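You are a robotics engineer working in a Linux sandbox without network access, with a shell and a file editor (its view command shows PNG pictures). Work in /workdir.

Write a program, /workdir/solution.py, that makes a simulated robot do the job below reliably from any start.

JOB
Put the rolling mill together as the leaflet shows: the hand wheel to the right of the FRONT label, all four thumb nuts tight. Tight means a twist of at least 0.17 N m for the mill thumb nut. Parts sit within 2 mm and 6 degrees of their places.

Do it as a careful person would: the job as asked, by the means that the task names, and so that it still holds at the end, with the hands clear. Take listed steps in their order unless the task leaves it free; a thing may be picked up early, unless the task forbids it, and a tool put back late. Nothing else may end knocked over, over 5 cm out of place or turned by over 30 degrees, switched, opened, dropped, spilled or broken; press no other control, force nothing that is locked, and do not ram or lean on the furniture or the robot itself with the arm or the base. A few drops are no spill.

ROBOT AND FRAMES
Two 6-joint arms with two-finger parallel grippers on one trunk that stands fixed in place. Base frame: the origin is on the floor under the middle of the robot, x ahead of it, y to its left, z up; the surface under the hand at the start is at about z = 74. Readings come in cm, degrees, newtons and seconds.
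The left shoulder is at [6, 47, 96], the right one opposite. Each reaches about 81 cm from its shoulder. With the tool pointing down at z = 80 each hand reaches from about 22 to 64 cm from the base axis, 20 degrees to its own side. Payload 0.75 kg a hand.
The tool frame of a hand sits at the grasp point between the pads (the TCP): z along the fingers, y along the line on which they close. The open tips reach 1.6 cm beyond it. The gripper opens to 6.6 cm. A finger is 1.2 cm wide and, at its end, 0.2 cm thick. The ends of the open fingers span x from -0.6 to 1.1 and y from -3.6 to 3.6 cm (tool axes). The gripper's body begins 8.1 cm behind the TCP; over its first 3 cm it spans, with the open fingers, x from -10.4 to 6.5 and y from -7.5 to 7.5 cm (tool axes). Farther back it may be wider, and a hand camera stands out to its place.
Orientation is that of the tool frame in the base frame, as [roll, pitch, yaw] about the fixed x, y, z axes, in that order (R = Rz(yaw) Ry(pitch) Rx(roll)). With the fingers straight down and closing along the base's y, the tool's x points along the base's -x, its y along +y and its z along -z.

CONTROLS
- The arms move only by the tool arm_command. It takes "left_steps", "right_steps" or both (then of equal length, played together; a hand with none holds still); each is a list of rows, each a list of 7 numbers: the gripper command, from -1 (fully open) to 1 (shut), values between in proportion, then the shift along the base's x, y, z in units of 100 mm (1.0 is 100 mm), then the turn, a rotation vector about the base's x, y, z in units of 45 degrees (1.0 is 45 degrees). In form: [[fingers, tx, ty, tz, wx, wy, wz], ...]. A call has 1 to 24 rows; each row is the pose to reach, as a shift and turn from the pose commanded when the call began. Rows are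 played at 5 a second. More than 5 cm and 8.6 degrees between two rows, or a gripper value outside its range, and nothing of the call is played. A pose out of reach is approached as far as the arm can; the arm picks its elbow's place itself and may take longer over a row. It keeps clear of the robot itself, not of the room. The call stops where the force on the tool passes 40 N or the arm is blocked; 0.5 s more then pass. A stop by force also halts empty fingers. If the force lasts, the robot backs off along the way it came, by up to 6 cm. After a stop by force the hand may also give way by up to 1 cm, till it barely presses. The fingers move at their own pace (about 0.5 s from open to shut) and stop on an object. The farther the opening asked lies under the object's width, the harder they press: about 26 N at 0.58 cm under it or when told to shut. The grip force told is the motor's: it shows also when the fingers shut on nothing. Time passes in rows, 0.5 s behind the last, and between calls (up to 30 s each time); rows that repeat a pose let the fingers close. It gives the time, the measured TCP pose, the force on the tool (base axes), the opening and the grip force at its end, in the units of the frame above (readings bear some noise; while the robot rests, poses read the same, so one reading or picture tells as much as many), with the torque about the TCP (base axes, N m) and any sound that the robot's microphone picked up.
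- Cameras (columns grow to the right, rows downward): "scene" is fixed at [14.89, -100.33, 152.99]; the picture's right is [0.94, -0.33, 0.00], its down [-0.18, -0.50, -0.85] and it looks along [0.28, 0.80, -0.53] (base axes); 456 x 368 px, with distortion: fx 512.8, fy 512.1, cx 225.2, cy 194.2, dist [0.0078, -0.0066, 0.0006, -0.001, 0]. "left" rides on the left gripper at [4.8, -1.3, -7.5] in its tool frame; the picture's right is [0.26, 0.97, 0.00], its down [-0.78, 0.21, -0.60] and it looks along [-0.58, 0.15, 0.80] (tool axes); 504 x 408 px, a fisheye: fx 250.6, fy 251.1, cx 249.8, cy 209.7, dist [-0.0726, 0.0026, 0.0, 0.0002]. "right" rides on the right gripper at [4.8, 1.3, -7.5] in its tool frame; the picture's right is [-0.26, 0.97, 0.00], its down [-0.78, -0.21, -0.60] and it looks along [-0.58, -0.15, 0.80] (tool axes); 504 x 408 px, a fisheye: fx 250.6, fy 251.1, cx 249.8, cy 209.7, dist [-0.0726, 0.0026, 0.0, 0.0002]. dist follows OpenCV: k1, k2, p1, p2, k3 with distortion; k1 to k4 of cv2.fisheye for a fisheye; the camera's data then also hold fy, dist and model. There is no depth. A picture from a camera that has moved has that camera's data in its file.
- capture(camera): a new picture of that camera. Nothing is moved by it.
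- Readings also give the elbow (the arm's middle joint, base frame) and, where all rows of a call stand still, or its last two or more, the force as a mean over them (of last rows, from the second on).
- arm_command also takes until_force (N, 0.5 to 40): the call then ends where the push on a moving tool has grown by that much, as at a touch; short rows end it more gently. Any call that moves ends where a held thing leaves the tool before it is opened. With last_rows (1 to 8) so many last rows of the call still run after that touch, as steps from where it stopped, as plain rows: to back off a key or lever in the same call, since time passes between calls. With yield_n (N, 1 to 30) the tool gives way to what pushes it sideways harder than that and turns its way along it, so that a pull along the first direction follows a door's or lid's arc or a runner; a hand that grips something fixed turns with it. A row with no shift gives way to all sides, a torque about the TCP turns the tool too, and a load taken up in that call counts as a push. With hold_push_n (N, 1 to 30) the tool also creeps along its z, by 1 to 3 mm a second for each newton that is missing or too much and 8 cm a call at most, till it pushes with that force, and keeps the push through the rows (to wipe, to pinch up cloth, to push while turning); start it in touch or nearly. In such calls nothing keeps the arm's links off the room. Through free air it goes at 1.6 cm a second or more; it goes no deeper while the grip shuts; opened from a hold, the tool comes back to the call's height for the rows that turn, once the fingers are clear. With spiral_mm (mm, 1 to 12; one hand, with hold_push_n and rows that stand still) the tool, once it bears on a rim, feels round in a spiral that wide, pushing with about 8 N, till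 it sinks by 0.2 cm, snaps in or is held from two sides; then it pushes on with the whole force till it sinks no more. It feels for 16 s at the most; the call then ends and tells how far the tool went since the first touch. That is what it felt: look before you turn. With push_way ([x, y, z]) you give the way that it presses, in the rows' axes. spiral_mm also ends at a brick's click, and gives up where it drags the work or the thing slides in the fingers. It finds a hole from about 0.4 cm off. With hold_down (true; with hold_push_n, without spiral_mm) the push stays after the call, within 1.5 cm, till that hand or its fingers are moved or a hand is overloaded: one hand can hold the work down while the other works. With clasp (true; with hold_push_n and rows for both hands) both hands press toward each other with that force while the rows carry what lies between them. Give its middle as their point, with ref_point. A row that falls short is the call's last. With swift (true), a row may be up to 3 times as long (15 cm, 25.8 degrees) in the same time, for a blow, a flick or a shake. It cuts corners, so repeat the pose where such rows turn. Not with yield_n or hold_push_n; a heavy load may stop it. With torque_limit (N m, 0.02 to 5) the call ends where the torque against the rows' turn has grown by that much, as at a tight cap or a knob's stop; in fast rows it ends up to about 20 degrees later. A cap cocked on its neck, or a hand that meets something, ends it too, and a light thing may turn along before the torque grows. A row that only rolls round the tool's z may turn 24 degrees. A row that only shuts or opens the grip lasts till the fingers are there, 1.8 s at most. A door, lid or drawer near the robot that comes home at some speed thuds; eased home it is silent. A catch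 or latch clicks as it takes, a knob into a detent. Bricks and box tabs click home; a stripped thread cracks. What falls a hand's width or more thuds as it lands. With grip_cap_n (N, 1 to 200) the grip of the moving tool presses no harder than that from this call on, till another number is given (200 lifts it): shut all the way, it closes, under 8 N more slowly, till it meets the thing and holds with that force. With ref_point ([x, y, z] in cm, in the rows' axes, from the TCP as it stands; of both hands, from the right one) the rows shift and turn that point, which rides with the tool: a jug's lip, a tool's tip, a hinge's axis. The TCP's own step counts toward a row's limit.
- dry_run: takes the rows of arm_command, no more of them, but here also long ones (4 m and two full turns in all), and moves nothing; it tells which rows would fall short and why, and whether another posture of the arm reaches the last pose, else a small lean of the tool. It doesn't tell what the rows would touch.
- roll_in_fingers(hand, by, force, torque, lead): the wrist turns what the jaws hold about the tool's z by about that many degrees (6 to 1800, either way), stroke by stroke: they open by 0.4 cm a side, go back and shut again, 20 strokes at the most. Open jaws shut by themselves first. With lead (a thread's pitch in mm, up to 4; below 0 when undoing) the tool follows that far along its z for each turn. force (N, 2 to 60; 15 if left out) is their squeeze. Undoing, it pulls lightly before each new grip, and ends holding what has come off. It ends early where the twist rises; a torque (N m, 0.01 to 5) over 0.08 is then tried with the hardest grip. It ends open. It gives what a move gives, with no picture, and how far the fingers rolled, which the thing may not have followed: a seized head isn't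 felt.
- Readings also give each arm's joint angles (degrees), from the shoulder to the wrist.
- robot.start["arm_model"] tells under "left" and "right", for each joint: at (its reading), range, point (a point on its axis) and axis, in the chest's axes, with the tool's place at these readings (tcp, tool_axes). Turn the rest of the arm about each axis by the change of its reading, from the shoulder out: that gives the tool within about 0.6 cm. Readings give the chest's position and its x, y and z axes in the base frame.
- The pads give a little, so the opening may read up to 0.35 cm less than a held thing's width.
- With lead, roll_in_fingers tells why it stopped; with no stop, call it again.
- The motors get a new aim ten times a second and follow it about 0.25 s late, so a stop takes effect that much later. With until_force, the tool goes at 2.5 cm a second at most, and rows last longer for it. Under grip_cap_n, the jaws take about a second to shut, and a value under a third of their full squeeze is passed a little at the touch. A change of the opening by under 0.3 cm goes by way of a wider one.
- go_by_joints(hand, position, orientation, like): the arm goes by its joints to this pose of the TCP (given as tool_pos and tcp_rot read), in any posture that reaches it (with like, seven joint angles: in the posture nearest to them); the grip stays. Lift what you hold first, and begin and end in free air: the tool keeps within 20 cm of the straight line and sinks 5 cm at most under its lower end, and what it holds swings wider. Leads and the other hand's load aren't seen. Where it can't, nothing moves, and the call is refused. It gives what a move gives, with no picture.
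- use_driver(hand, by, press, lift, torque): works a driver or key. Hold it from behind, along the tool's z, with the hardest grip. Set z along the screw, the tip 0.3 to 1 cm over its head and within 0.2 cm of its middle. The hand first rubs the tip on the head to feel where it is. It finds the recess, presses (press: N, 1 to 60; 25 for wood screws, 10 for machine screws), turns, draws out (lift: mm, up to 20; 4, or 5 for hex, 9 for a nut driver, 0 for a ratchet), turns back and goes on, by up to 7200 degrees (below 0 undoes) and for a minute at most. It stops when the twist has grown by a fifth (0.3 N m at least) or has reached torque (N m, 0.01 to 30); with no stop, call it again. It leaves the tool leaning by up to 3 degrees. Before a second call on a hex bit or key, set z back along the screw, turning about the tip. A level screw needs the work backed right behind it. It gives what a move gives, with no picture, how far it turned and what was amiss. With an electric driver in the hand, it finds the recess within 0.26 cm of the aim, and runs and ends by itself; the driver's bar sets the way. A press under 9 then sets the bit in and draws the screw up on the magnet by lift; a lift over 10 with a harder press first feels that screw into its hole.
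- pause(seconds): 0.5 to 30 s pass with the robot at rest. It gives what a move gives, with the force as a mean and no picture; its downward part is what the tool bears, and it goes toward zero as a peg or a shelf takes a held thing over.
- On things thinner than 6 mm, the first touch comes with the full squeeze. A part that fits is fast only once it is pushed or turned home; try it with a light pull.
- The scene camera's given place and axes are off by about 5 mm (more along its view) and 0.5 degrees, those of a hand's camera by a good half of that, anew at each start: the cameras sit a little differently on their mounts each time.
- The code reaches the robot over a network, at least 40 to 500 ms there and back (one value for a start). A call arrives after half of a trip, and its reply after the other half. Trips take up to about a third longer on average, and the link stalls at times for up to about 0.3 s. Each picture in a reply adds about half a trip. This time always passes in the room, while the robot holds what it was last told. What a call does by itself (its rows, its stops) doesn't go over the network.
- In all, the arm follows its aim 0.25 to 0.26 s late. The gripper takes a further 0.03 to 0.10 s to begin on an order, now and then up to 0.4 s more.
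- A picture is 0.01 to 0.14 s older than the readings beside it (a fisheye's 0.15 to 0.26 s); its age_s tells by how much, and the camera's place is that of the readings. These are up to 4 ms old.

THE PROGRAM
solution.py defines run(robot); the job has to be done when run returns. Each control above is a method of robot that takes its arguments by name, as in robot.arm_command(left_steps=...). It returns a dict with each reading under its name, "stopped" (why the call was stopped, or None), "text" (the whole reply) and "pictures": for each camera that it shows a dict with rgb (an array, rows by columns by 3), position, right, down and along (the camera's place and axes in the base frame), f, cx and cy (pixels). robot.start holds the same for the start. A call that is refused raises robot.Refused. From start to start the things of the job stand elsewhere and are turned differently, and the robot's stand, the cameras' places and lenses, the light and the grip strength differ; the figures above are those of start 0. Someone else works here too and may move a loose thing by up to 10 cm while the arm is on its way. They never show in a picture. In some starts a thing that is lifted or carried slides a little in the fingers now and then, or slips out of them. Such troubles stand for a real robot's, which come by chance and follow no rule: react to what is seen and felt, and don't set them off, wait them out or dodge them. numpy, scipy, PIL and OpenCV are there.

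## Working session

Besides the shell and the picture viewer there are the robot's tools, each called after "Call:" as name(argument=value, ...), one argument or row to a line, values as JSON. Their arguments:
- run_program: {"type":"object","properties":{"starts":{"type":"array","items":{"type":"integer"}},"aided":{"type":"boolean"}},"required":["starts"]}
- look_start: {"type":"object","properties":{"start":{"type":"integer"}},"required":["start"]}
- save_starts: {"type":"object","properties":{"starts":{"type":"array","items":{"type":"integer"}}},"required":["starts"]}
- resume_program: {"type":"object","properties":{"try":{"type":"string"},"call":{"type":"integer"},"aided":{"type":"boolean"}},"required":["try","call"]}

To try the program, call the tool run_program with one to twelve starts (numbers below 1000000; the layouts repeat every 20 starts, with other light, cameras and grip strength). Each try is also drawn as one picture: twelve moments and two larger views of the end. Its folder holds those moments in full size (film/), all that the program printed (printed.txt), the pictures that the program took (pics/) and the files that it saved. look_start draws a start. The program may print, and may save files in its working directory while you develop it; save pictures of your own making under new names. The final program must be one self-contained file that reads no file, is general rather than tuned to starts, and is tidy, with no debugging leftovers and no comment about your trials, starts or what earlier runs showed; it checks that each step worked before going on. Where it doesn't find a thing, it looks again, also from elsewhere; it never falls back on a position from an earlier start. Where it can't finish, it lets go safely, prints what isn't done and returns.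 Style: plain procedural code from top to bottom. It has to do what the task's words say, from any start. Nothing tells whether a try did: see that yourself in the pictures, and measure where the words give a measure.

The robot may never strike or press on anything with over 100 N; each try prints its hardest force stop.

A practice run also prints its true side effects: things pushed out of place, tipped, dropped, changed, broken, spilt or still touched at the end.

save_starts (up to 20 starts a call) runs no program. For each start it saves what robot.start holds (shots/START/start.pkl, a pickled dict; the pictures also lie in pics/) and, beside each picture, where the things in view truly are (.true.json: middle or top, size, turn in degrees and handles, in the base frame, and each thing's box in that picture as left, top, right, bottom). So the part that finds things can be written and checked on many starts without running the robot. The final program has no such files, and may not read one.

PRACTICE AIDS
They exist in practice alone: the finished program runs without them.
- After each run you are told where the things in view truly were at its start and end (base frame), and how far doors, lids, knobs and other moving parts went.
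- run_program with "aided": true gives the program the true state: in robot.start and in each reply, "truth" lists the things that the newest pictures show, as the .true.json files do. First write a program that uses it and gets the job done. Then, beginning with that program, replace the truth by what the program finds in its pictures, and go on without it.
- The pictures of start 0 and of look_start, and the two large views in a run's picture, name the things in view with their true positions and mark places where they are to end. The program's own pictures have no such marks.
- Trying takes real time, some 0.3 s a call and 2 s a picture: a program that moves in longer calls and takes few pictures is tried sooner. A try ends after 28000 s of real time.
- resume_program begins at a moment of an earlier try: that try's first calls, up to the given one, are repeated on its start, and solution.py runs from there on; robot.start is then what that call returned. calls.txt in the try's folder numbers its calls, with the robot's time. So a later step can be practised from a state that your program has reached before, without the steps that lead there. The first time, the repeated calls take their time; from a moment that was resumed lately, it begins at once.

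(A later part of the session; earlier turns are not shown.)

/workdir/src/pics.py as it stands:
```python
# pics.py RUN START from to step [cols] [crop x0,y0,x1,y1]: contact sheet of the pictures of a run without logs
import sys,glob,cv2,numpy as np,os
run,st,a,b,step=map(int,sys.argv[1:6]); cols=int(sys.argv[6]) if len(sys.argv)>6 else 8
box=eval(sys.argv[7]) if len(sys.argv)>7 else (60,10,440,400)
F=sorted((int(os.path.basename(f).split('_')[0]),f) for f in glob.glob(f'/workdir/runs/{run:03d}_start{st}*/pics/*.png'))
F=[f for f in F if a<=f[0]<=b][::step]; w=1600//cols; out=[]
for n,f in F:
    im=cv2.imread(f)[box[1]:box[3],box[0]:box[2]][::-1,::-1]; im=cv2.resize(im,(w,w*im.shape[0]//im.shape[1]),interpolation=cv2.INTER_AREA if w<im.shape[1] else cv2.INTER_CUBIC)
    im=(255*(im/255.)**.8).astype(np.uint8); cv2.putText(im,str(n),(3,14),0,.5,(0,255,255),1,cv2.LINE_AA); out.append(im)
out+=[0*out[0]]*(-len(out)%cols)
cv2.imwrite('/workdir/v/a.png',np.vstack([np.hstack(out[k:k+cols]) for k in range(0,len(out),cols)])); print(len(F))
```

View /workdir/runs/049_start302/film.png

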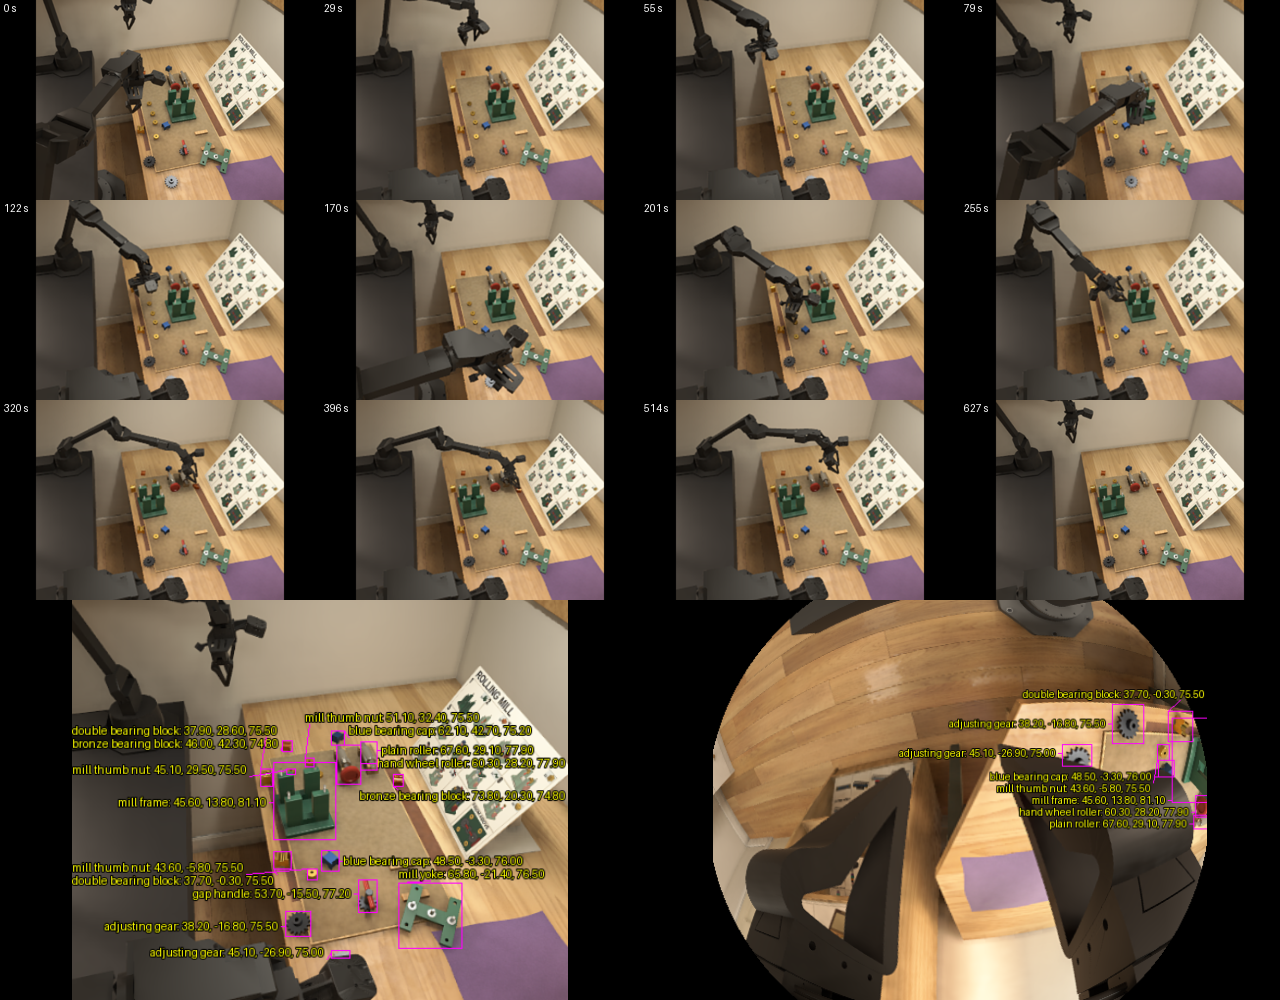

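```bash
cd /workdir/src; python3 pics.py 49 302 183 262 1 5; grep -v '# dev' p9_plan.py; cut -c1-200 ../runs/049_start302/calls.txt | sed -n '140,176p' | tr '\n' ';'
```

```text
15


# ---------------------------------------------------------------- choosing grips
# A grip is the pose of the tool in a part's own axes. Where no one grip suits both the place where a part lies
# and its seat, the part is set down on the way and gripped anew, by either hand.

PLAY, LET_GO = 1.5, 0.6
REGRIP_COST = 4.0
# The tilts, in degrees, from which parts surely drop back onto their feet.
RIGHTING = {'bronze': 22, 'double': 22, 'cap': 22, 'nut': 22, 'gear': 60, 'handle': 35}


def pinches(kind):
    """Where the fingertips may close on a part: point, closing direction, width, cost, and whether it will do to mount it."""
    def around(count):
        return [turn(Z * np.pi * k / count)[0] for k in range(count)]

    if kind in BLOCKS:
        heights = {'bronze': (-0.35,), 'double': (0.4, -0.4), 'cap': (0.6,)}[kind]
        return [(z * Z, Y, 2.45, 0, True) for z in heights] + [((SHAPES[kind]['corners'][:, 2].max() - 0.9) * Z, X, 3.0, 1, False)]
    if kind in ROLLERS:
        return [(R @ (0, -1.2 * (kind == 'wheel'), -0.5), R @ X, 3.0, 0, True) for R in (turn(a * DEG * Y) for a in range(-30, 31, 6))]
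    return {'yoke': [(-1.7 * Z, X, 3.0, 0, True), (-1.12 * Z, X, 3.0, 1, True)]
            + [(0 * Z, axis, 0.7, 5, False) for axis in around(6)],
            'nut': [(-0.25 * Z, axis, 2.35, 0, True) for axis in around(8)]
            + [(0.3 * Z, axis, 2.35, 2, False) for axis in around(8)],
            'gear': [(0.2 * Z, axis, 2.0, 0, True) for axis in around(8)]
            + [(-0.5 * Z, axis, 5.15, 3, False) for axis in around(16)[1::2]],
            'handle': [(-0.7 * Z, turn(a * DEG * Z) @ Y, 1.6, abs(a) / 10, not a) for a in (0, -20, 20)]
            + [(-0.1 * Z + y * Y, X, 1.6, 3, False) for y in (-0.3, 0.3)],
            'frame': [(np.array([-3.9, y, 4.0]), Y, 1.8, 0, True) for y in (4.2, -4.2)]}[kind]


def rough_pinches(kind):
    """Pinches askew and off the middle, for a part that lies awkwardly. A block is better taken across its corners
    than at the very edge of a side, from which it would squirt."""
    chance, rows, corners = np.random.default_rng(1), pinches(kind), SHAPES[kind]['corners']
    for point, axis, width, cost, _ in rows * (900 // len(rows)):
        skew, shift = (np.cross(axis, chance.uniform(-size, size, 3)) for size in (32 * DEG, 0.3 * width))
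        point, closing = point + shift, turn(skew) @ axis
        if kind in BLOCKS:
            touches = point + np.outer((0.5, -0.5), width * (closing / (closing @ axis) - axis))
            cost += 5 * np.maximum(abs(touches) - corners.max(0) + 0.2, 0).sum()
        if nearest(np.array([point]), [faces_of(corners)]) < -0.35:
            yield point, closing, width + 1.6 * length(skew), cost + 1 + 5 * length(skew) + 3 * length(shift), False
    if kind in BLOCKS:
        for way, depth, shift in itertools.product((1, -1), (0.35, 0.6, 0.9), (-0.3, 0, 0.3)):
            corner = corners.max(0) * [1, way, 0]
            point = (corners[:, 2].max() - depth) * Z + shift * np.cross(Z, unit(corner))
            yield point, unit(corner), 2 * length(corner), 5.4 - depth + 2 * abs(shift), False


@functools.cache
def grips_of(kind, source=pinches):
    """All grips on a part, with their widths, their costs and whether they will do to mount it."""
    rows = []
    for point, axis, width, cost, exact in source(kind):
        for closing, angle in itertools.product((axis, -axis), np.arange(0, 360, 5)):
            along = turn(closing * angle * DEG) @ unit(closing * closing[2] - Z)
            rows.append((pose(point, np.c_[np.cross(closing, along), closing, along]) @ pose(-TIPS), width, cost, exact))
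    grips, widths, costs, exact = (np.array(column) for column in zip(*rows))
    room = np.concatenate([clearance(grips[k:k + 999], widths[k:k + 999] + PLAY, SHAPES[kind]['cloud'])
                           for k in range(0, len(grips), 999)])
    return [column[room > 0.1] for column in (grips, widths, costs + 4 * np.maximum(0.4 - room, 0), exact)]


def reach_costs(hand, tools, easy_lean, rise=4.0):
    """How awkward it is to come down on each of an array of tool poses, leaving aside other things. Infinite if out of reach."""
    costs = np.full(len(tools), np.inf)
    wrists = tools[:, :3, 3] - HAND * tools[:, :3, 2] - SHOULDER[hand]
    down = np.flatnonzero((tools[:, 2, 2] < -0.45) & (length(wrists) < 61.5))
    if len(down):
        T = tools[down]
        q, above = joints_at(hand, T), joints_at(hand, raised(T, rise))
        room = headroom(T)
        cost = ((np.pi - tilt_of(T)) / (easy_lean * DEG)) ** 2 + 0.5 * (q[:, 5] / np.pi) ** 2 + 3 * np.maximum(0.35 - room, 0)
        cost += 1.5 * ~within_limits(q, np.array([5, 2.5, 10, 10, 8, 15]))
        cost += 2.5 * (np.minimum(q[:, 2] / DEG - 52, 0) / easy_lean) ** 2
        costs[down] = np.where(within_limits(q) & within_limits(above, -3) & (room > 0), cost, np.inf)
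    return costs


def footprint(kind, T):
    return apply(T, SHAPES[kind]['cloud'])[:, :2]


def lying(kind, spot, R):
    """The pose of a part that touches the ground at a spot."""
    return pose((*spot[:2], floor_under(spot) - (SHAPES[kind]['corners'] @ R[2]).min()), R)


def rests_for(part, rotations, mill):
    """Places on the board, or on the bench beside it, where a part can be set down, with their costs."""
    corners = SHAPES[part['kind']]['corners']
    radius = length(corners[:, :2]).max()
    spots = apply(state['home'], [(x, y, 0) for x in np.arange(0.75 * radius - 18, 10, 1.5) for y in np.arange(-28, 43, 1.5)])
    costs = 0.04 * length(spots - part['pose'][:3, 3]) + 0.03 * length(spots - mill[:3, 3])
    room = cKDTree(np.vstack([state['lane'], *state['barred']])).query(spots[:, :2])[0] - radius
    for other in parts:
        if other is not part:
            apart = cKDTree(footprint(other['kind'], other['pose'])).query(spots[:, :2])[0] - radius
            yields = (apart < 1.2) & (is_small(other) and not is_small(part))
            costs, room = costs + REGRIP_COST * yields, np.where(yields, room, np.minimum(room, apart))
    costs += 0.6 * np.maximum(4 - room, 0)
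    free = (room > 1.4 - 0.1 * radius) & ((inside_board(spots) > 0.75 * radius + 1.2) | (inside_board(spots) < -radius - 2.2))
    chosen = []
    for k in np.argsort(costs):
        if free[k] and all(length(spots[k] - spots[j]) > 4 for j in chosen):
            chosen.append(k)
    return [(lying(part['kind'], spots[k], R), costs[k] + 2 * (abs(R[2]).max() < 0.98)) for k in chosen[:40] for R in rotations]


def lyings(part):
    """The rotations in which to set a part down: upright, or leaning a little as it does. One that has fallen over
    may need to lie on another side first."""
    kind, tilt = part['kind'], tilt_of(part['pose']) / DEG
    sides = [resting(kind)]
    if kind in FALLS and tilt > (15 if kind in BLOCKS else 35):
        sides.append(turn(RIGHTING[kind] * DEG * unit(np.cross(part['pose'][2, :3] + 0.01 * Y, Z))))
    if kind in FALLS and tilt > 55:
        sides += [turn(way * fall * DEG) for fall in FALLS[kind] for way in (1, -1) if fall.max() <= 90]
    return [turn(Z * yaw * DEG) @ R for R in sides for yaw in np.arange(0, 360, 30)]


def mill_before(kind, T):
    """Points on the mill at T as it is just before the last part of a kind goes in."""
    last = max(k for k, step in enumerate(STEPS) if step[0] == kind)
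    built = [('frame', pose())] + [(step[0], step[1][0]) for step in STEPS[:last]]
    return np.vstack([apply(T @ seat, SHAPES[name]['cloud']) for name, seat in built])


def pick_costs(part, grips, widths, own, points=None):
    """How awkward each grip is on a part as it lies, for the better hand."""
    costs = np.minimum(*(reach_costs(hand, part['pose'] @ grips, 35) for hand in SIDE)) + own
    usable = np.argsort(costs)[:1500]
    room = np.zeros(len(costs))
    room[usable] = clearance(part['pose'] @ grips[usable], widths[usable] + PLAY, obstacles(part) if points is None else points)
    return costs + np.where(room > 0.05, 4 * np.maximum(0.6 - room, 0), np.inf)


def hemmed_in(part, mill):
    """Whether the mill, standing about there, would make a part much harder to pick up."""
    nearer = pose(unit((part['pose'] - mill)[:3, 3] * [1, 1, 0])) @ mill
    beside, alone = (pick_costs(part, *grips_of(part['kind'])[:3], points).min()
                     for points in (mill_before(part['kind'], nearer), np.zeros((0, 3))))
    return beside > alone + 0.3


def misgivings(kind, hand, grips):
    """What grips cost for being like those that have failed more than once in this step."""
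    alike = sum(0.4 + 0.6 * np.exp(8 * ((grips[:, :3, :3] * grip[:3, :3]).sum((1, 2)) - 3))
                for *whose, grip in state['failed'] if whose == [kind, hand])
    return 2.5 * np.maximum(alike - 1, 0)


def plan(part, seats, mill, aside=False, rough=False):
    """The hand, the grip, its width and the pose to bring a part to next, and the seat if that pose is one of the seats.

    mill is where the mill will stand by then. With aside, the part is only to be set down out of the way.
    The more often a step has failed, the more the choice varies."""
    kind = part['kind']
    grips, widths, own, exact = grips_of(kind)
    if rough:
        more = grips_of(kind, rough_pinches)
        best = np.argsort(pick_costs(part, *more[:3]))[:300]
        grips, widths, own, exact = (np.concatenate([a, b[best]]) for a, b in zip(grips_of(kind), more))
    hands, count = list(SIDE), len(grips)
    own = own + np.random.default_rng(state['troubles']).uniform(0, max(state['tries'] - 1, 0), count)
    own = {hand: own + misgivings(kind, hand, grips) for hand in hands}
    points, rise = obstacles(part), max(4.0, *(gates[0] + 1.3 for name, _, gates in STEPS if name == kind))
    later = np.vstack([points, mill_before(kind, mill)]) if aside else points

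    def costs_at(T, *manner):
        return np.concatenate([reach_costs(hand, T @ grips, *manner) + own[hand] / 2 for hand in hands]).astype(np.float32)

    def check(k):
        around = later if k else points
        if k > len(seats):
            around = around[length(around - places[k][:3, 3]) > length(SHAPES[kind]['corners']).max()]
        usable = np.flatnonzero(costs[k] < np.inf)
        gaps = widths[usable % count] + (LET_GO if 0 < k <= len(seats) else PLAY)
        room = clearance(places[k] @ grips[usable % count], gaps, around)
        costs[k, usable] += np.where(room > 0.05, 4 * np.maximum(0.6 - room, 0), np.inf)
        checked.add(k)

    def cheapest():
        """The cost of the best chain of moves, its first grip and its first goal."""
        while True:
            choices, onward = [], np.where(np.isnan(extras), 0, np.inf).astype(np.float32)
            for _ in range(4):
                total = costs + onward[:, None]
                holding = total.min(0)
                choices.append((holding, total.argmin(0), (costs + holding).argmin(1)))
                onward = np.where(np.isnan(extras), np.inf, (costs + holding).min(1) + extras)
            totals = [(costs[0] + holding).min() for holding, _, _ in choices]
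            moves = int(np.argmin(totals[aside:])) + aside
            chain = [0]
            for _, goals, best_grips in choices[moves::-1]:
                chain.append(goals[best_grips[chain[-1]]])
            if totals[moves] == np.inf or checked.issuperset(chain):
                return totals[moves], choices[moves][2][0], chain[1]
            check(next(k for k in chain if k not in checked))

    places, easy_lean = [part['pose']] + [mill @ seat for seat in seats], 22 if kind == 'yoke' else 35
    extras = np.float32([np.inf] + [np.nan] * len(seats))
    costs = np.array([costs_at(places[0], easy_lean)]
                     + [np.where(np.tile(exact, 2), costs_at(T, 16, rise), np.inf) for T in places[1:]])
    checked = set(range(1, len(places))) if aside else set()
    cost, grip, goal = cheapest()
    if cost > REGRIP_COST + 1 + costs[0].min():
        rests = rests_for(part, lyings(part), mill)
        places += [T for T, _ in rests]
        extras = np.float32(np.r_[extras, [REGRIP_COST + extra for _, extra in rests]])
        costs = np.vstack([costs] + [costs_at(T, easy_lean) for T, _ in rests])
        cost, grip, goal = cheapest()
    if cost > (20 if is_small(part) else 50) and not rough:
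        return plan(part, seats, mill, aside, True)
    if cost == np.inf:
        lose(part, 'cannot be gripped as it seems to lie')
    seat = seats[goal - 1] if goal <= len(seats) else None
    return hands[grip // count], grips[grip % count], widths[grip % count], places[goal], seat


def lane_to(T):
    """The ground that the frame passes over on its way to T."""
    base = footprint('frame', parts[0]['pose'])[SHAPES['frame']['cloud'][:, 2] < 0.3]
    return np.vstack([base + share * (T - parts[0]['pose'])[:2, 3] for share in np.linspace(0, 1, 12)])


def work_place():
    """The nearest place on the board where the hand that fetches the rollers can come straight down on every stud."""
    shoulder = SHOULDER[nearer_hand(apply(state['home'], CRADLES[0]))]
    fixed = cKDTree(np.vstack([footprint(p['kind'], p['pose']) for p in parts if p['kind'] in ('board', *ROLLERS)]))
    choices = []
    for x, y in itertools.product(np.arange(-14, 1), np.arange(-14, 15)):
        T = state['home'] @ pose((x, y, 0))
        reach = length((apply(T, np.insert(STUDS, 2, 0, 1)) - shoulder)[:, :2]).max()
        choices.append((5 * max(reach - 56.3, 0) + np.hypot(x, y), T))
    return next((T for _, T in sorted(choices, key=lambda c: c[0]) if fixed.query(lane_to(T))[0].min() > 1.8), state['home'])


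def spins(position, count, axis=Z):
    return [pose(position, turn(axis * 2 * np.pi * k / count)) for k in range(count)]


def flips(seats):
    return seats + [seat @ spun(np.pi * X) for seat in seats]


# The steps of the leaflet: the part, the poses in the mill that are all the same to it, and the heights over them
# at which it may catch on the mill. A nut's seat here is where its thread takes.
STEPS = ([('bronze', spins((0, y, 4.2), 2), (7.1,)) for y in (-4.2, 4.2)]
         + [('wheel', [seat for seat in spins((0, 0, 4.95), 60, Y) if seat[2, 2] > 0.75], (6.6, 1.3))]
         + [('double', flips(spins((0, y, 6.52), 2)), (5.5, 1.3)) for y in (-4.2, 4.2)]
         + [('roller', [seat for seat in spins((0, 0, 8.05), 60, Y) if seat[2, 2] > 0.75], (3.5, 1.3))]
         + [('cap', spins((0, y, 9.25), 2), (2.4, 1.3)) for y in (-4.2, 4.2)]
         + [('yoke', spins((0, 0, 11.87), 2), (2.2,))]
         + [('nut', spins((*stud, 12.7), 16), (0.7,)) for stud in STUDS]
         + [('gear', [seat @ spun(Z * np.pi / 16) for seat in spins((0, y, 12.5), 16)], (1.75,)) for y in (-4.2, 4.2)]
         + [('handle', spins((0, 0, 13.97), 4)[1::2], (1.75, 0.8))])
140 285.9 s arm_command;141 287.6 s arm_command;142 289.1 s arm_command;143 290.6 s arm_command;144 292.0 s arm_command;145 293.9 s arm_command;146 300.1 s arm_command;147 303.6 s arm_command;148 303.9 s capture;149 307.2 s arm_command;150 307.5 s capture;151 319.6 s arm_command;152 319.9 s capture;153 322.8 s arm_command;154 324.5 s arm_command;155 325.5 s arm_command;156 326.6 s arm_command;157 327.9 s arm_command;158 329.0 s arm_command;159 330.6 s arm_command;160 332.3 s arm_command;161 335.2 s arm_command;162 336.5 s go_by_joints;163 339.2 s arm_command;164 339.5 s capture;165 344.2 s arm_command;166 344.6 s capture;167 349.3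 s arm_command;168 349.7 s capture;169 355.2 s arm_command;170 355.5 s capture;171 361.8 s arm_command;172 362.1 s capture;173 364.0 s arm_command;174 366.0 s arm_command;175 367.2 s go_by_joints;176 368.6 s arm_command;
```

View /workdir/v/a.png

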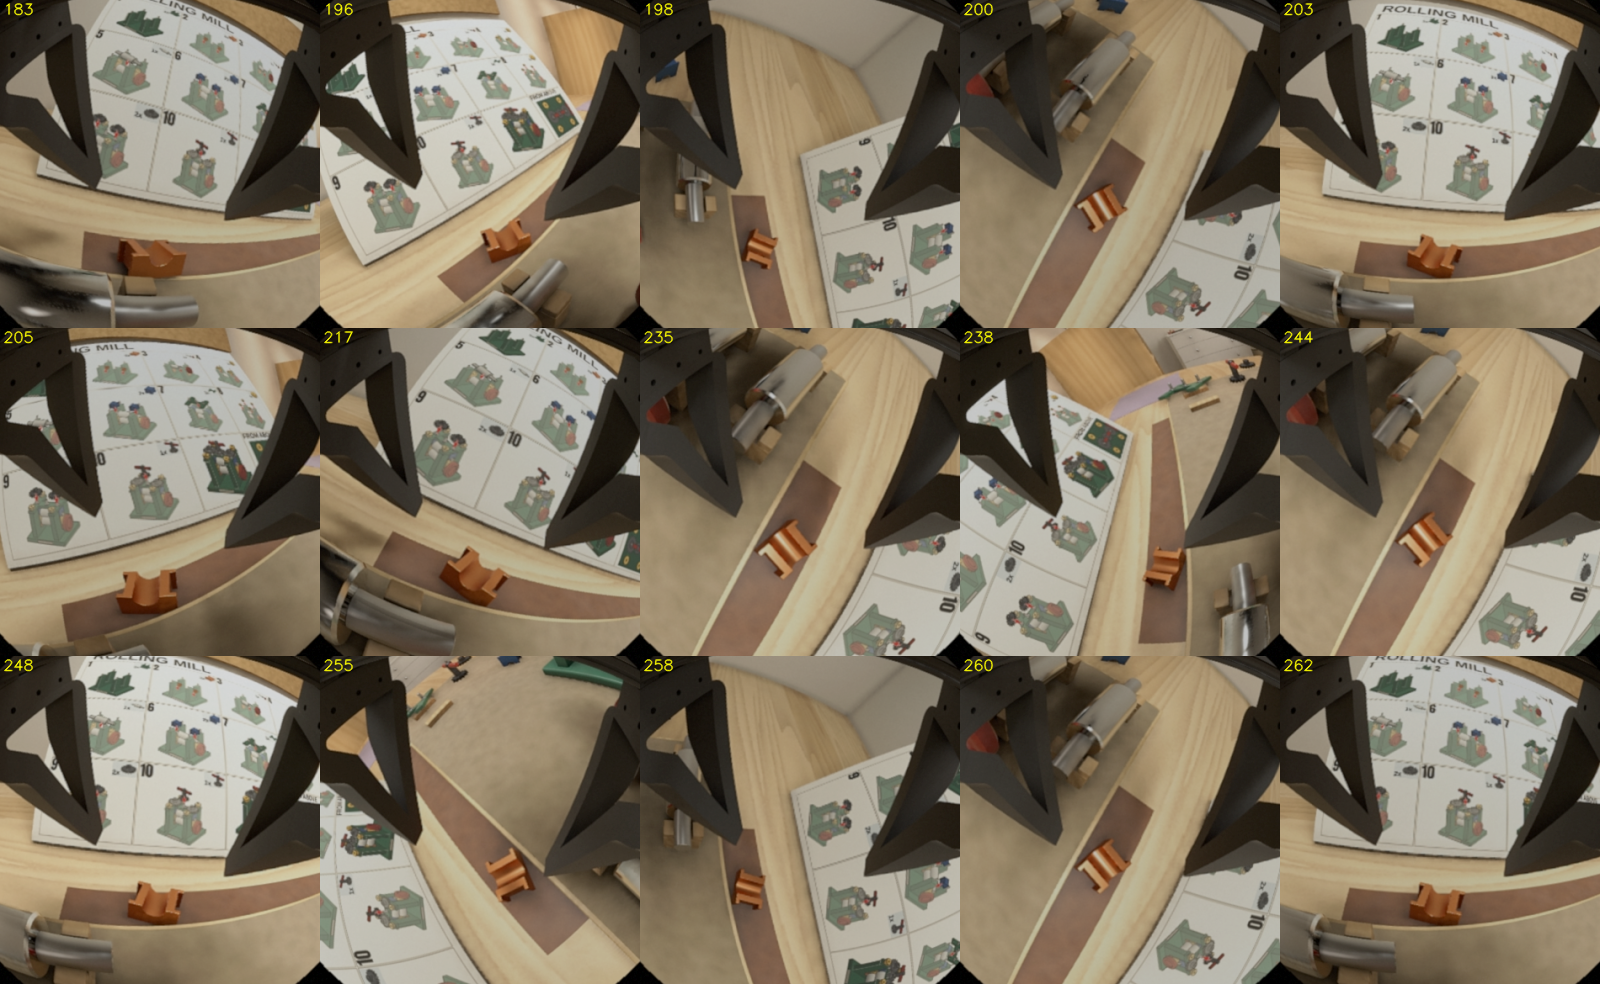

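```bash
cd /workdir/src; cat sol_full.py; cat x2.py; grep -v '# dev' p5_motion.py; grep -v '# dev' p6_room.py
```

```text
exec(open('/workdir/src/live.py').read())
whole=run
def run(robot):
  try: whole(Rec(robot))
  except Exception: note(traceback.format_exc())
  finally: save()
from truth import layout,KIND
def brief(T): return np.r_[T[:3,3],turn_of(T[:3,:3])/DEG]
def true_pose(t):
    k=t['kind']; return pose(np.array(t['centre'])+(k=='wheel')*.9*Y,turn(Z*(t['yaw']+(0 if k in('gear','handle') else 90))*DEG))
def true_F(s): return np.array([t['centre'] for t in layout(s) if t['kind']=='roller'][0])-[8.7,21,3.1]
def true_of(part):
    t=min((t for t in state.get('truth') or () if KIND.get(t['name'])==part['kind']),key=lambda t:length(t['centre']-part['pose'][:3,3]),default=None)
    return t and (t['centre'],t['yaw'],t['tilt'])


# ---------------------------------------------------------------- moving the arms
# Joint angles are those of the motors. Poses are true ones, with each arm's own errors taken out.
# A joint comes to rest off its aim by a lag, which depends on the way it last went and is learnt on the go.

TIPS = np.array([0.37, 0.0, 1.4])
OPEN = 6.6
FIRST_LAGS = np.array([[0.3, 1.6, 1.1, 0.1, 0.1, 0.3], [-0.3, 0.2, 0.1, -0.1, 0.0, -0.3]]) * DEG
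STIFFNESS = np.array([5000, 20000, 22000, 6000, 3700, 1000])
state = {}
arms = {}
parts = []


class Trouble(Exception):
    """A step did not work."""


def read_pose(hand):
    reading = state['reading']
    return pose(reading[hand + '_tool_pos'], Rotation.from_euler('xyz', reading[hand + '_tcp_rot'], True).as_matrix())


def joints(hand):
    return joints_for(hand, read_pose(hand))


def tool_at(hand, q):
    return pose(arms[hand]['error'][6:]) @ forward(hand, q + arms[hand]['error'][:6])


def joints_at(hand, T):
    return joints_for(hand, pose(-arms[hand]['error'][6:]) @ T) - arms[hand]['error'][:6]


def tool(hand):
    return tool_at(hand, joints(hand))


def gap_of(hand):
    return state['reading'][hand + '_finger_gap']


def nearer_hand(point):
    return min(SIDE, key=lambda hand: length(point - SHOULDER[hand]))


def within_limits(q, spare=0.0):
    return np.all((q > JOINT_LOW + spare * DEG) & (q < JOINT_HIGH - spare * DEG), -1)


def hanging(hand, position, lean=0.0, spin=0.0):
    """A tool pose that points down, leaning away from the shoulder and spun about itself by so many degrees."""
    outward = turn(Z * heading(position - SHOULDER[hand]))
    return pose(position, outward @ turn(Y * (180 - lean) * DEG) @ turn(Z * spin * DEG))


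def play(hand, aims, **options):
    """Sends joint aims, one a row. Tells whether all were played."""
    arm = arms[hand]
    for first in range(0, len(aims), 24):
        start, batch = forward(hand, arm['aim']), np.clip(aims[first:first + 24], AIM_LOW, AIM_HIGH)
        rows = [[1 - 2 * arm['gap'] / OPEN, *(T - start)[:3, 3] / 10, *turn_of(T[:3, :3] @ start[:3, :3].T) / (45 * DEG)]
                for T in (forward(hand, q) for q in batch)]
        state['reading'] = state['robot'].arm_command(**{hand + '_steps': np.array(rows).tolist()}, **options)
        arm['aim'] = batch[-1]
        if state['reading']['stopped'] or 'out of reach' in state['reading']['text']:
            lose_aim(hand)
        if arm['load'] and gap_of(hand) < 0.55 * arm['load']['width']:
            lose(arm['load'], 'slipped from the fingers')
        if state['reading']['stopped']:
            return False
    return True


def aim_for(hand, q, way=0):
    """The aim at which the joints, each going its way, come to rest at q while the hand exerts its force."""
    back, ahead = arms[hand]['lags']
    return q - 0.5 * (back * (1 - way) + ahead * (1 + way)) + arms[hand]['force'] @ rates_of(hand, q, TIPS)[:3] / STIFFNESS


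def lose_aim(hand):
    """Notes that the robot has changed the commanded pose by itself."""
    arms[hand].update(aim=joints(hand), sure=False)


def regain_aim(hand):
    """In free air, commands a known pose again. An elbow that is stretched straight only bends along with the wrist."""
    arm = arms[hand]
    if arm['sure']:
        return
    aims = [np.clip(aim_for(hand, joints(hand)), AIM_LOW, AIM_HIGH)]
    if state['reading'][hand + '_joint angles'][3] < 15:
        waist, shoulder, _, _, _, roll = aims[0] / DEG
        aims = np.array([(waist, shoulder - 15, 18, 0, 55, roll), (waist, shoulder - 15, 40, 0, 112, roll)]) * DEG
    for aim in aims:
        T = forward(hand, aim)
        try:
            state['reading'] = state['robot'].go_by_joints(
                hand=hand, position=T[:3, 3].tolist(), like=np.insert(aim / DEG, 2, 0).tolist(),
                orientation=Rotation.from_matrix(T[:3, :3]).as_euler('xyz', True).tolist())
        except state['robot'].Refused:
            return
        arm.update(aim=aim, sure=not state['reading']['stopped'])


def rows_between(hand, a, b, pace):
    """Joint aims from a to b that move the tool by at most pace a row, and slowly if the elbow is nearly straight."""
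    count, pace = 1, min(pace, max(1.2, (min(a[2], b[2]) / DEG - 15) / 12))
    while True:
        aims = np.linspace(a, b, count + 1)
        poses = [forward(hand, q) for q in aims]
        steps = np.array([step_of(inv(S) @ T) for S, T in zip(poses, poses[1:])])
        excess = max(length(steps[:, :3]).max() / pace, length(steps[:, 3:]).max() / (8.2 * DEG))
        if excess <= 1:
            return list(aims[1:])
        count = int(count * excess) + 1


def follow(hand, path, pace=4.0, free=True, again=True):
    """Moves through joint angles, aiming past each joint's lag. In free air the lags are learnt, and a wide miss is made good."""
    arm = arms[hand]
    if free:
        regain_aim(hand)
    last, aims = joints(hand), [arm['aim']]
    for q in path:
        way = np.sign(q - last) * (abs(q - last) > 0.02 * DEG)
        aims += rows_between(hand, aims[-1], np.clip(aim_for(hand, q, way), AIM_LOW, AIM_HIGH), pace)
        last = q
    if len(aims) > 4:
        aims = list(uniform_filter1d(np.array([aims[0], *aims, aims[-1]]), 3, axis=0, mode='nearest'))
    while abs(aims[-1] - aims[-2])[:5].max() > 1.0 * DEG:
        aims.insert(-1, 0.4 * aims[-2] + 0.6 * aims[-1])
    done = play(hand, aims[1:])
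    if free and not done:
        raise Trouble('the arm was stopped on its way')
    if free and again and length((forward(hand, last) - read_pose(hand))[:3, 3]) > 1.2:
        lose_aim(hand)
        return follow(hand, [last], pace, again=False)
    if free and arm['sure']:
        surprise = np.clip(joints(hand) - last, -0.6 * DEG, 0.6 * DEG)
        lags = arm['lags'] + surprise * (0.45 * abs(way) + 0.15 * np.array([-way, way]))
        width = FIRST_LAGS[0] - FIRST_LAGS[1]
        middle = np.clip(lags.mean(0), FIRST_LAGS[1] - 1.5 * DEG, FIRST_LAGS[0] + 1.5 * DEG)
        arm['lags'] = middle + np.outer([0.5, -0.5], np.clip(lags[0] - lags[1], 0.5 * width, 1.6 * width))
    return done


def line_of(hand, start, end, spacing=2.0):
    """Joint angles along the straight way between two tool poses."""
    step = step_of(inv(start) @ end)
    count = int(max(length(step[:3]) / spacing, length(step[3:]) / (8 * DEG))) + 1
    return [joints_at(hand, stepped(start, step * k / count)) for k in range(1, count + 1)]


def slide(hand, T, pace=2.5, free=True):
    return follow(hand, line_of(hand, tool(hand), T), pace, free)


def rates_of(hand, q, point):
    """How each joint shifts a point on the tool and turns the tool."""
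    elbow, wrist, axes, T = links(hand, q + arms[hand]['error'][:6])
    levers = apply(T, point) - np.array([SHOULDER[hand], SHOULDER[hand], elbow, wrist, wrist, wrist])
    return np.c_[cross_rows(axes, levers), axes].T


def miss_of(hand, q, T, point):
    """The shift of a point on the tool and the turn that are missing to the pose T, and how the joints make them."""
    S = tool_at(hand, q)
    return np.r_[apply(T, point) - apply(S, point), turn_of(T[:3, :3] @ S[:3, :3].T)], rates_of(hand, q, point)


def trimmed(hand, q, T, point, moving=()):
    """Joint angles nearest to the pose T by the wrist and the given other joints, and what is still missing."""
    miss, rates = miss_of(hand, q, T, point)
    rates = rates * np.isin(np.arange(6), (*moving, 3, 4, 5))
    weights = 1 / np.array([0.02, 0.02, 0.15, DEG, DEG, 0.3 * DEG])
    step = np.linalg.lstsq(np.vstack([rates * weights[:, None], np.eye(6) / (15 * DEG)]),
                           np.r_[miss * weights, np.zeros(6)], rcond=None)[0]
    step = step / max(1, abs(step[:3]).max() / (3 * DEG))
    return q + step, miss - rates @ step


def settle(hand, T, point, across, height, tries=5):
    """Brings a point that rides with the tool to its place at T. The wrist sticks least and does what it can.

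    It ends early if the hand bears on something."""
    allowed = np.array([across, across, height, 1.3 * DEG, 1.3 * DEG, 0.8 * DEG])
    for _ in range(tries):
        if np.all(abs(miss_of(hand, joints(hand), T, point)[0]) < allowed) or state['reading'][hand + '_force'][2] > 15:
            return
        for moving in ((), (0,), (1,), (0, 1), (0, 1, 2)):
            q, rest = trimmed(hand, joints(hand), T, point, moving)
            if np.all(abs(rest) < 0.85 * allowed):
                break
        follow(hand, [q])


def set_gap(hand, gap, **options):
    arms[hand]['gap'] = min(gap, OPEN)
    return play(hand, [arms[hand]['aim']] * 2, **options)


# ---------------------------------------------------------------- keeping clear of things

FINGER = [faces_of(solid).astype(np.float32) for solid in finger_solids(0)[::2]]
HOUSINGS = [box((-2.6, 2.6), (-7.5, 7.5), (-11, -7.6)), box((-3.6, 3.6), (-4, 4), (-22, -8.1)),
            box((-10.4, 0), (-3.2, 3.2), (-14.5, -9.3)), box((2, 6.8), (-3, 3), (-9.5, -7.7))]
HAND_CORNERS = np.vstack([blade[:4] for blade in finger_solids(3.5)[:2]] + HOUSINGS)


def nearest(points, faces):
    """Roughly the least distance from points to convex solids, negative inside."""
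    planes = np.vstack(faces).astype(np.float32)
    first = np.cumsum([0] + [len(f) for f in faces[:-1]])
    return np.maximum.reduceat(planes[:, :3] @ points.T.astype(np.float32) + planes[:, 3:], first).min(initial=9.0)


def obstacles(without=None):
    """Points on everything that stands on the bench."""
    standing = [part for part in parts if part is not without and not part['hand']]
    return np.vstack([np.zeros((0, 3))] + [apply(part['pose'], SHAPES[part['kind']]['cloud']) for part in standing])


def inside_board(points):
    """How far points lie inside the edge of the board, seen from above."""
    flat = apply(inv(state['home']), points)[..., :2]
    return np.minimum(flat - BOARD_SPAN[:, 0], BOARD_SPAN[:, 1] - flat).min(-1)


def floor_under(points):
    """The height of the robot's stand, the board or the table."""
    return np.where(points[..., 0] < STAND_FRONT, STAND, np.where(inside_board(points) > -0.6, BOARD, TABLE))


def headroom(tools):
    """How far the hand is above what is under it, for a tool pose or an array of them."""
    corners = HAND_CORNERS @ tools[..., :3, :3].swapaxes(-1, -2) + tools[..., None, :3, 3]
    return (corners[..., 2] - floor_under(corners)).min(-1)


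def clearance(tools, gaps, points):
    """Room between points and the fingers, body and camera of the hand, for a tool pose or an array of them."""
    tools, gaps = np.reshape(tools, (-1, 4, 4)).astype(np.float32), np.reshape(gaps, (-1, 1))
    away, room = length(points - tools[:, :3, 3].mean(0)), np.full(len(tools), 3.0)
    far, local = (tools[:, :3, :3].swapaxes(1, 2) @ (np.float32(chosen).T - tools[:, :3, 3:])
                  for chosen in (points[(away > 5) & (away < 24)][::2], points[away < 10]))
    for corners in np.float32(HOUSINGS):
        outside = abs(far - corners.mean(0)[:, None]) - np.ptp(corners, axis=0)[:, None] / 2
        room = np.minimum(room, outside.max(1).min(1, initial=3.0))
    local[:, 1] = abs(local[:, 1]) - gaps / 2
    near = np.nonzero((abs(local[:, 0]) < 5) & (abs(local[:, 1] - 1.3) < 3.6) & (abs(local[:, 2] + 3) < 7))
    distances = np.full(local[:, 0].shape, 3.0, np.float32)
    distances[near] = np.minimum(*((f[:, :3] @ local[near[0], :, near[1]].T + f[:, 3:]).max(0) for f in FINGER))
    return np.minimum(room, distances.min(1, initial=3.0))


def travel(hand, T):
    """Goes up, across as low as is clear, and down to the tool pose T."""
    start, points, load = tool(hand), obstacles(), arms[hand]['load']

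    def clear(q):
        S = tool_at(hand, q)
        if load and nearest(apply(inv(S @ load['held']), points), SHAPES[load['kind']]['faces']) < 2.0:
            return False
        return clearance(S, OPEN, points)[0] > 2.0 and S[2, 3] > BOARD + 5

    for level in range(81, 103, 3):
        a, b = (raised(S, max(0, level - S[2, 3])) for S in (start, T))
        across = rows_between(hand, joints_at(hand, a), joints_at(hand, b), 2.5)
        if all(clear(q) for q in across[:-1]):
            break
    up, down = (line_of(hand, S, E, 3.5) if abs(S - E).max() > 0.1 else [] for S, E in ((start, a), (b, T)))
    follow(hand, up + across[-1:] + down)


def park(hand):
    T = hanging(hand, SHOULDER[hand] + [25, 3 * SIDE[hand], 3])
    if length((tool(hand) - T)[:3, 3]) > 4:
        travel(hand, T)
```

View /workdir/runs/049_start300/film.png

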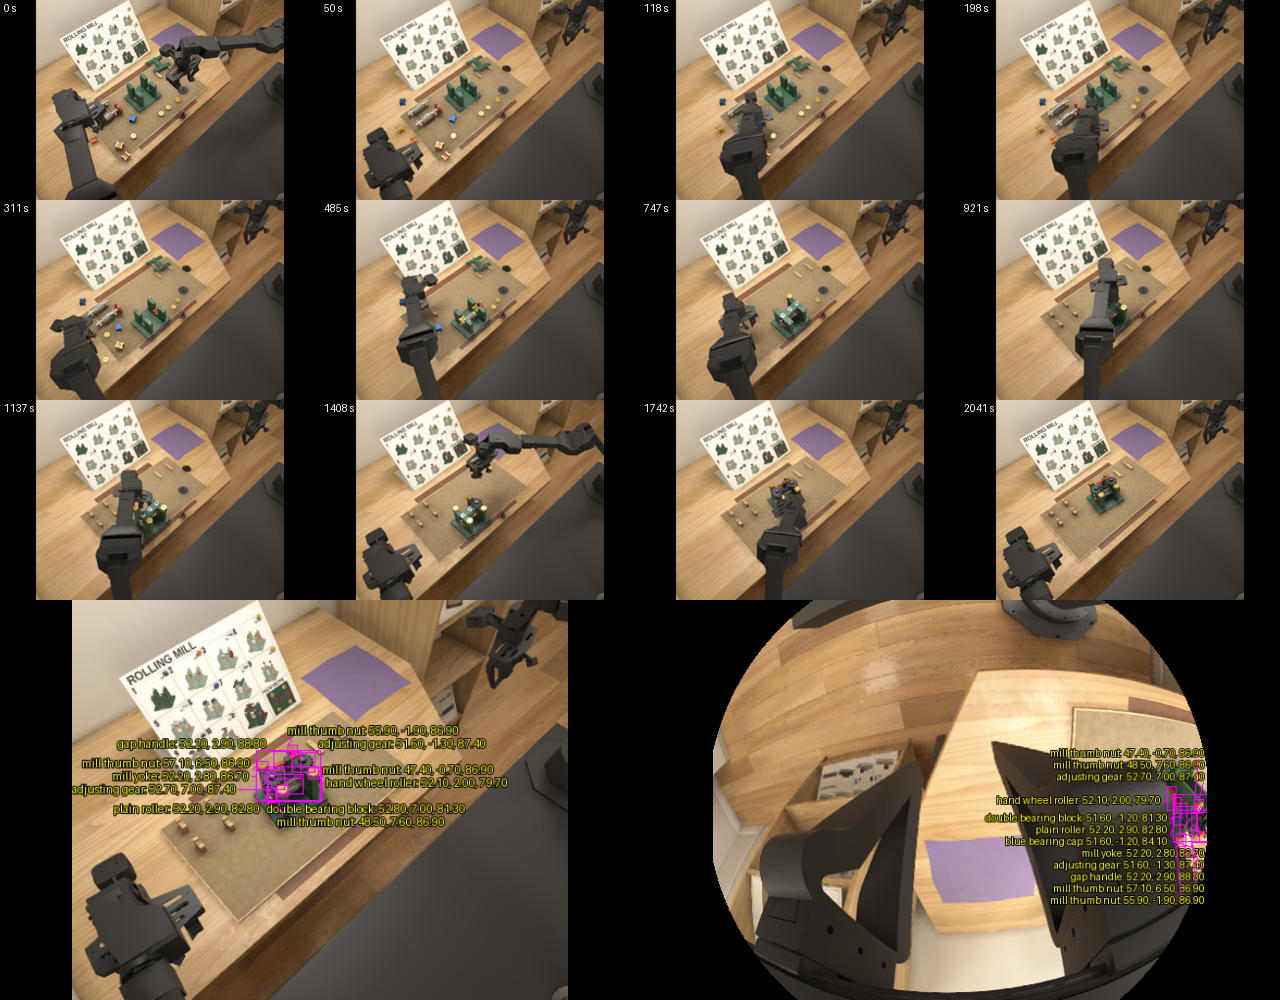

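```bash
cd /workdir/src; cat rp.py; python3 - <<'E'
import glob,json,os,numpy as np
for s in range(300,312):
    d=f'/workdir/runs/049_start{s}'
    L=[l.split() for l in open(d+'/calls.txt')]
    seq=''.join({'arm_command':'a','capture':'C','go_by_joints':'g'}.get(l[3],'?') for l in L)
    import re
    print(s,seq.count('C'),re.sub(r'a+',lambda m:str(len(m[0])),seq[-330:])[-170:])
E
```

```text
# offline views from a run without logs: setup(run,start) redoes the survey, view_at(call,gap)
from off import *
import json,os
from PIL import Image
RP={}
def picture(n):
    f=glob.glob(RP['d']+'/pics/%03d_*.png'%n)[0]; h=f.split('_')[-1][:-4]
    p=json.load(open(f[:-3]+'json')); p['rgb']=np.array(Image.open(f).convert('RGB')); return h,p
def cam_pose(p): return pose(p['position'],Rotation.from_matrix(np.c_[p['right'],p['down'],p['along']]).as_matrix())
def set_reading(h,p):
    T=cam_pose(p)@inv(RP[h]); state['reading']={**RP['start'],h+'_tool_pos':T[:3,3],h+'_tcp_rot':Rotation.from_matrix(T[:3,:3]).as_euler('xyz',True)}; return T
def view_at(n,gap=6.6):
    h,p=picture(n); v=make_view(h,p,joints_for(h,set_reading(h,p)),gap); v['n']=n; return v
def setup(run,st):
    RP['d']=glob.glob(f'/workdir/runs/{run:03d}_start{st}*')[0]; S=RP['start']=pickle.load(open(f'/workdir/shots/{st}/start.pkl','rb')); state['reading']=S
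    for h in SIDE: RP[h]=inv(read_pose(h))@cam_pose(S['pictures'][h])
    state.update({'last seen':{},'tries':0,'troubles':0,'barred':[],'lane':np.zeros((0,2))})
    if os.path.exists(RP['d']+'/ck_0.pkl'): return ck(run,st,0)
    N=sorted(int(os.path.basename(f).split('_')[0]) for f in glob.glob(RP['d']+'/pics/*.png')); N=[n for n in N if n>0]; parts.clear()
    for k,h in enumerate(SIDE):
        arms[h]={'error':np.zeros(9),'tint':BOARD_TINT}; shots=[(picture(n)[1],g) for n,g in zip(N[3*k:],(1.3,3.3,6.6))]
        set_reading(h,shots[-1][0]); arms[h]['eye']=calibrate_eye(h,shots)
    views=[view_at(n) for n in N[6:24]]
    state['home']=facing(find_frame(views),X); parts.extend([new_part('frame',state['home'],pose()),new_part('board',state['home'])]); move_mill(state['home'])
    bare = apply(state['home'], [(x, y, 0) for x in np.arange(-17, 12, 1.5) for y in (-14, -12, -10, 10, 12)])
    for hand in SIDE:
        colours = colours_at([view for view in views if view['hand'] == hand], bare, parts[:1])
        arms[hand]['tint'] = np.median(tint_of(colours[colours[:, 0] <= max(240, np.percentile(colours[:, 0], 15))]), 0)
    pickle.dump((arms,{k:v for k,v in state.items() if k!='robot'},parts,N[24]),open(RP['d']+'/ck_0.pkl','wb'))
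300 179 9C3C2C5C2C1C9C3C5C5C2C1C5C3C1C19C2C1C19C2C1C18C1C2C17C1C2C17C1C2C15C1C2C12C1C2C13C1C2C11C1C2C12C1C2C13C1C3C11g3C1Cg1C2C2
301 179 5g6g3C2C35g6g3C1C5C1C1C9C3C2C5C9C6C2C1C9C3C2C5C2C1C1C1C11C1C1C6C3C5C21C1C2C20C1C2C18C1C2C17C1C2C17C1C2C14C1C1
302 69 1C2C1C1C1C1C1C1C1C1C1C1C1C2C1C1C1C1C1C1C1C1C2C1C1C2C4g1C8C4C6C5C7C5C7C28C1C1C9g1C1C1C1C1C2g2g2g1C3g8g1g1C2C2g1C1g1C1g1g1C2C1C1C1g1C1C1C1C1g1C2C2C1C1g1C2C1C1C1g1C1C1C1C1g2
303 175 34g8g3C2C4C2C1C10C3C2C6C8C5C2C9C3C2C5C2C1C4C3C4C21C2C1C20C2C1C18C2C1C18C2C1C18C2C1C16C2C1C13C2C1C13C2C1
304 155 7g11g3C2C39g11g3C2C32g8g3C2C34g6g3C2C5C1C1C4C3C1C6C1C1C9C3C2C6C9C8C2C1C7C3C1C22C2C1C18C2C2
305 176 1C2C37g13g3C2C32g6g3C1g2C4g1C1g1C12C3Cg1g1C1C2C6C9C11g2g1C1C1C1C3C9C2C1C9C10C3C2C5C9C4C2C7C3C1C23C2C1C19C2C2
306 161 21g6g3C2C35g8g3C2C33g6g3C1C5C1C10C3C2C5C2C1C1C4C3C2C5C2C11C13C3C5C20C2C1C20C2C1C19C2C1C17C2C1
307 186 6g12g3C2C40g14g3C2C4C1C1C12C3C2C5C8C5C2C1C9C3C2C1g1C1C1C1C1g1C1C1C1C2C5C9C9C2C10C3C1C21C2C1C19C2C1C19C2C1C16C2C2
308 185 4g11g3C2C5C2C1C9C3C2C5C8C4C2C11C1C12C3Cg1C1C1C1C1C5C1C1C5C3C1C5C1C1C9C3C1C20C2C1C19C2C1C18C2C1C18C2C1C17C2C1C14C2C2g2C10g3C2C1
309 203 35g6g3C2C33g6g3C1g1C5C2C1C1C1C11C3C2C5C8C6g1C1C1g1C1C1C1C3C5g1C2C10C3C2C5C2C1C1C6C3C4C22C2C1C19C2C1C18C2C1C17C2C1
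310 196 11g3C2C34g10g3C2C5C1C9C3C2C5C9C4C2C1C1C10C3C2C5C2C10C3C5C20C2C1C18C2C1C18C2C1C17C2C1C16C2C1C13C2C1C13C2C2
311 168 3g8g3C2C39g12g3C2C35g7g3C3C5C1C4C3C1C5C1C1C10C3C3C5C3C1C1C9C3C5C18g2C2C1C18C2C1C17C2C1C17C2C1C14C2C1
```

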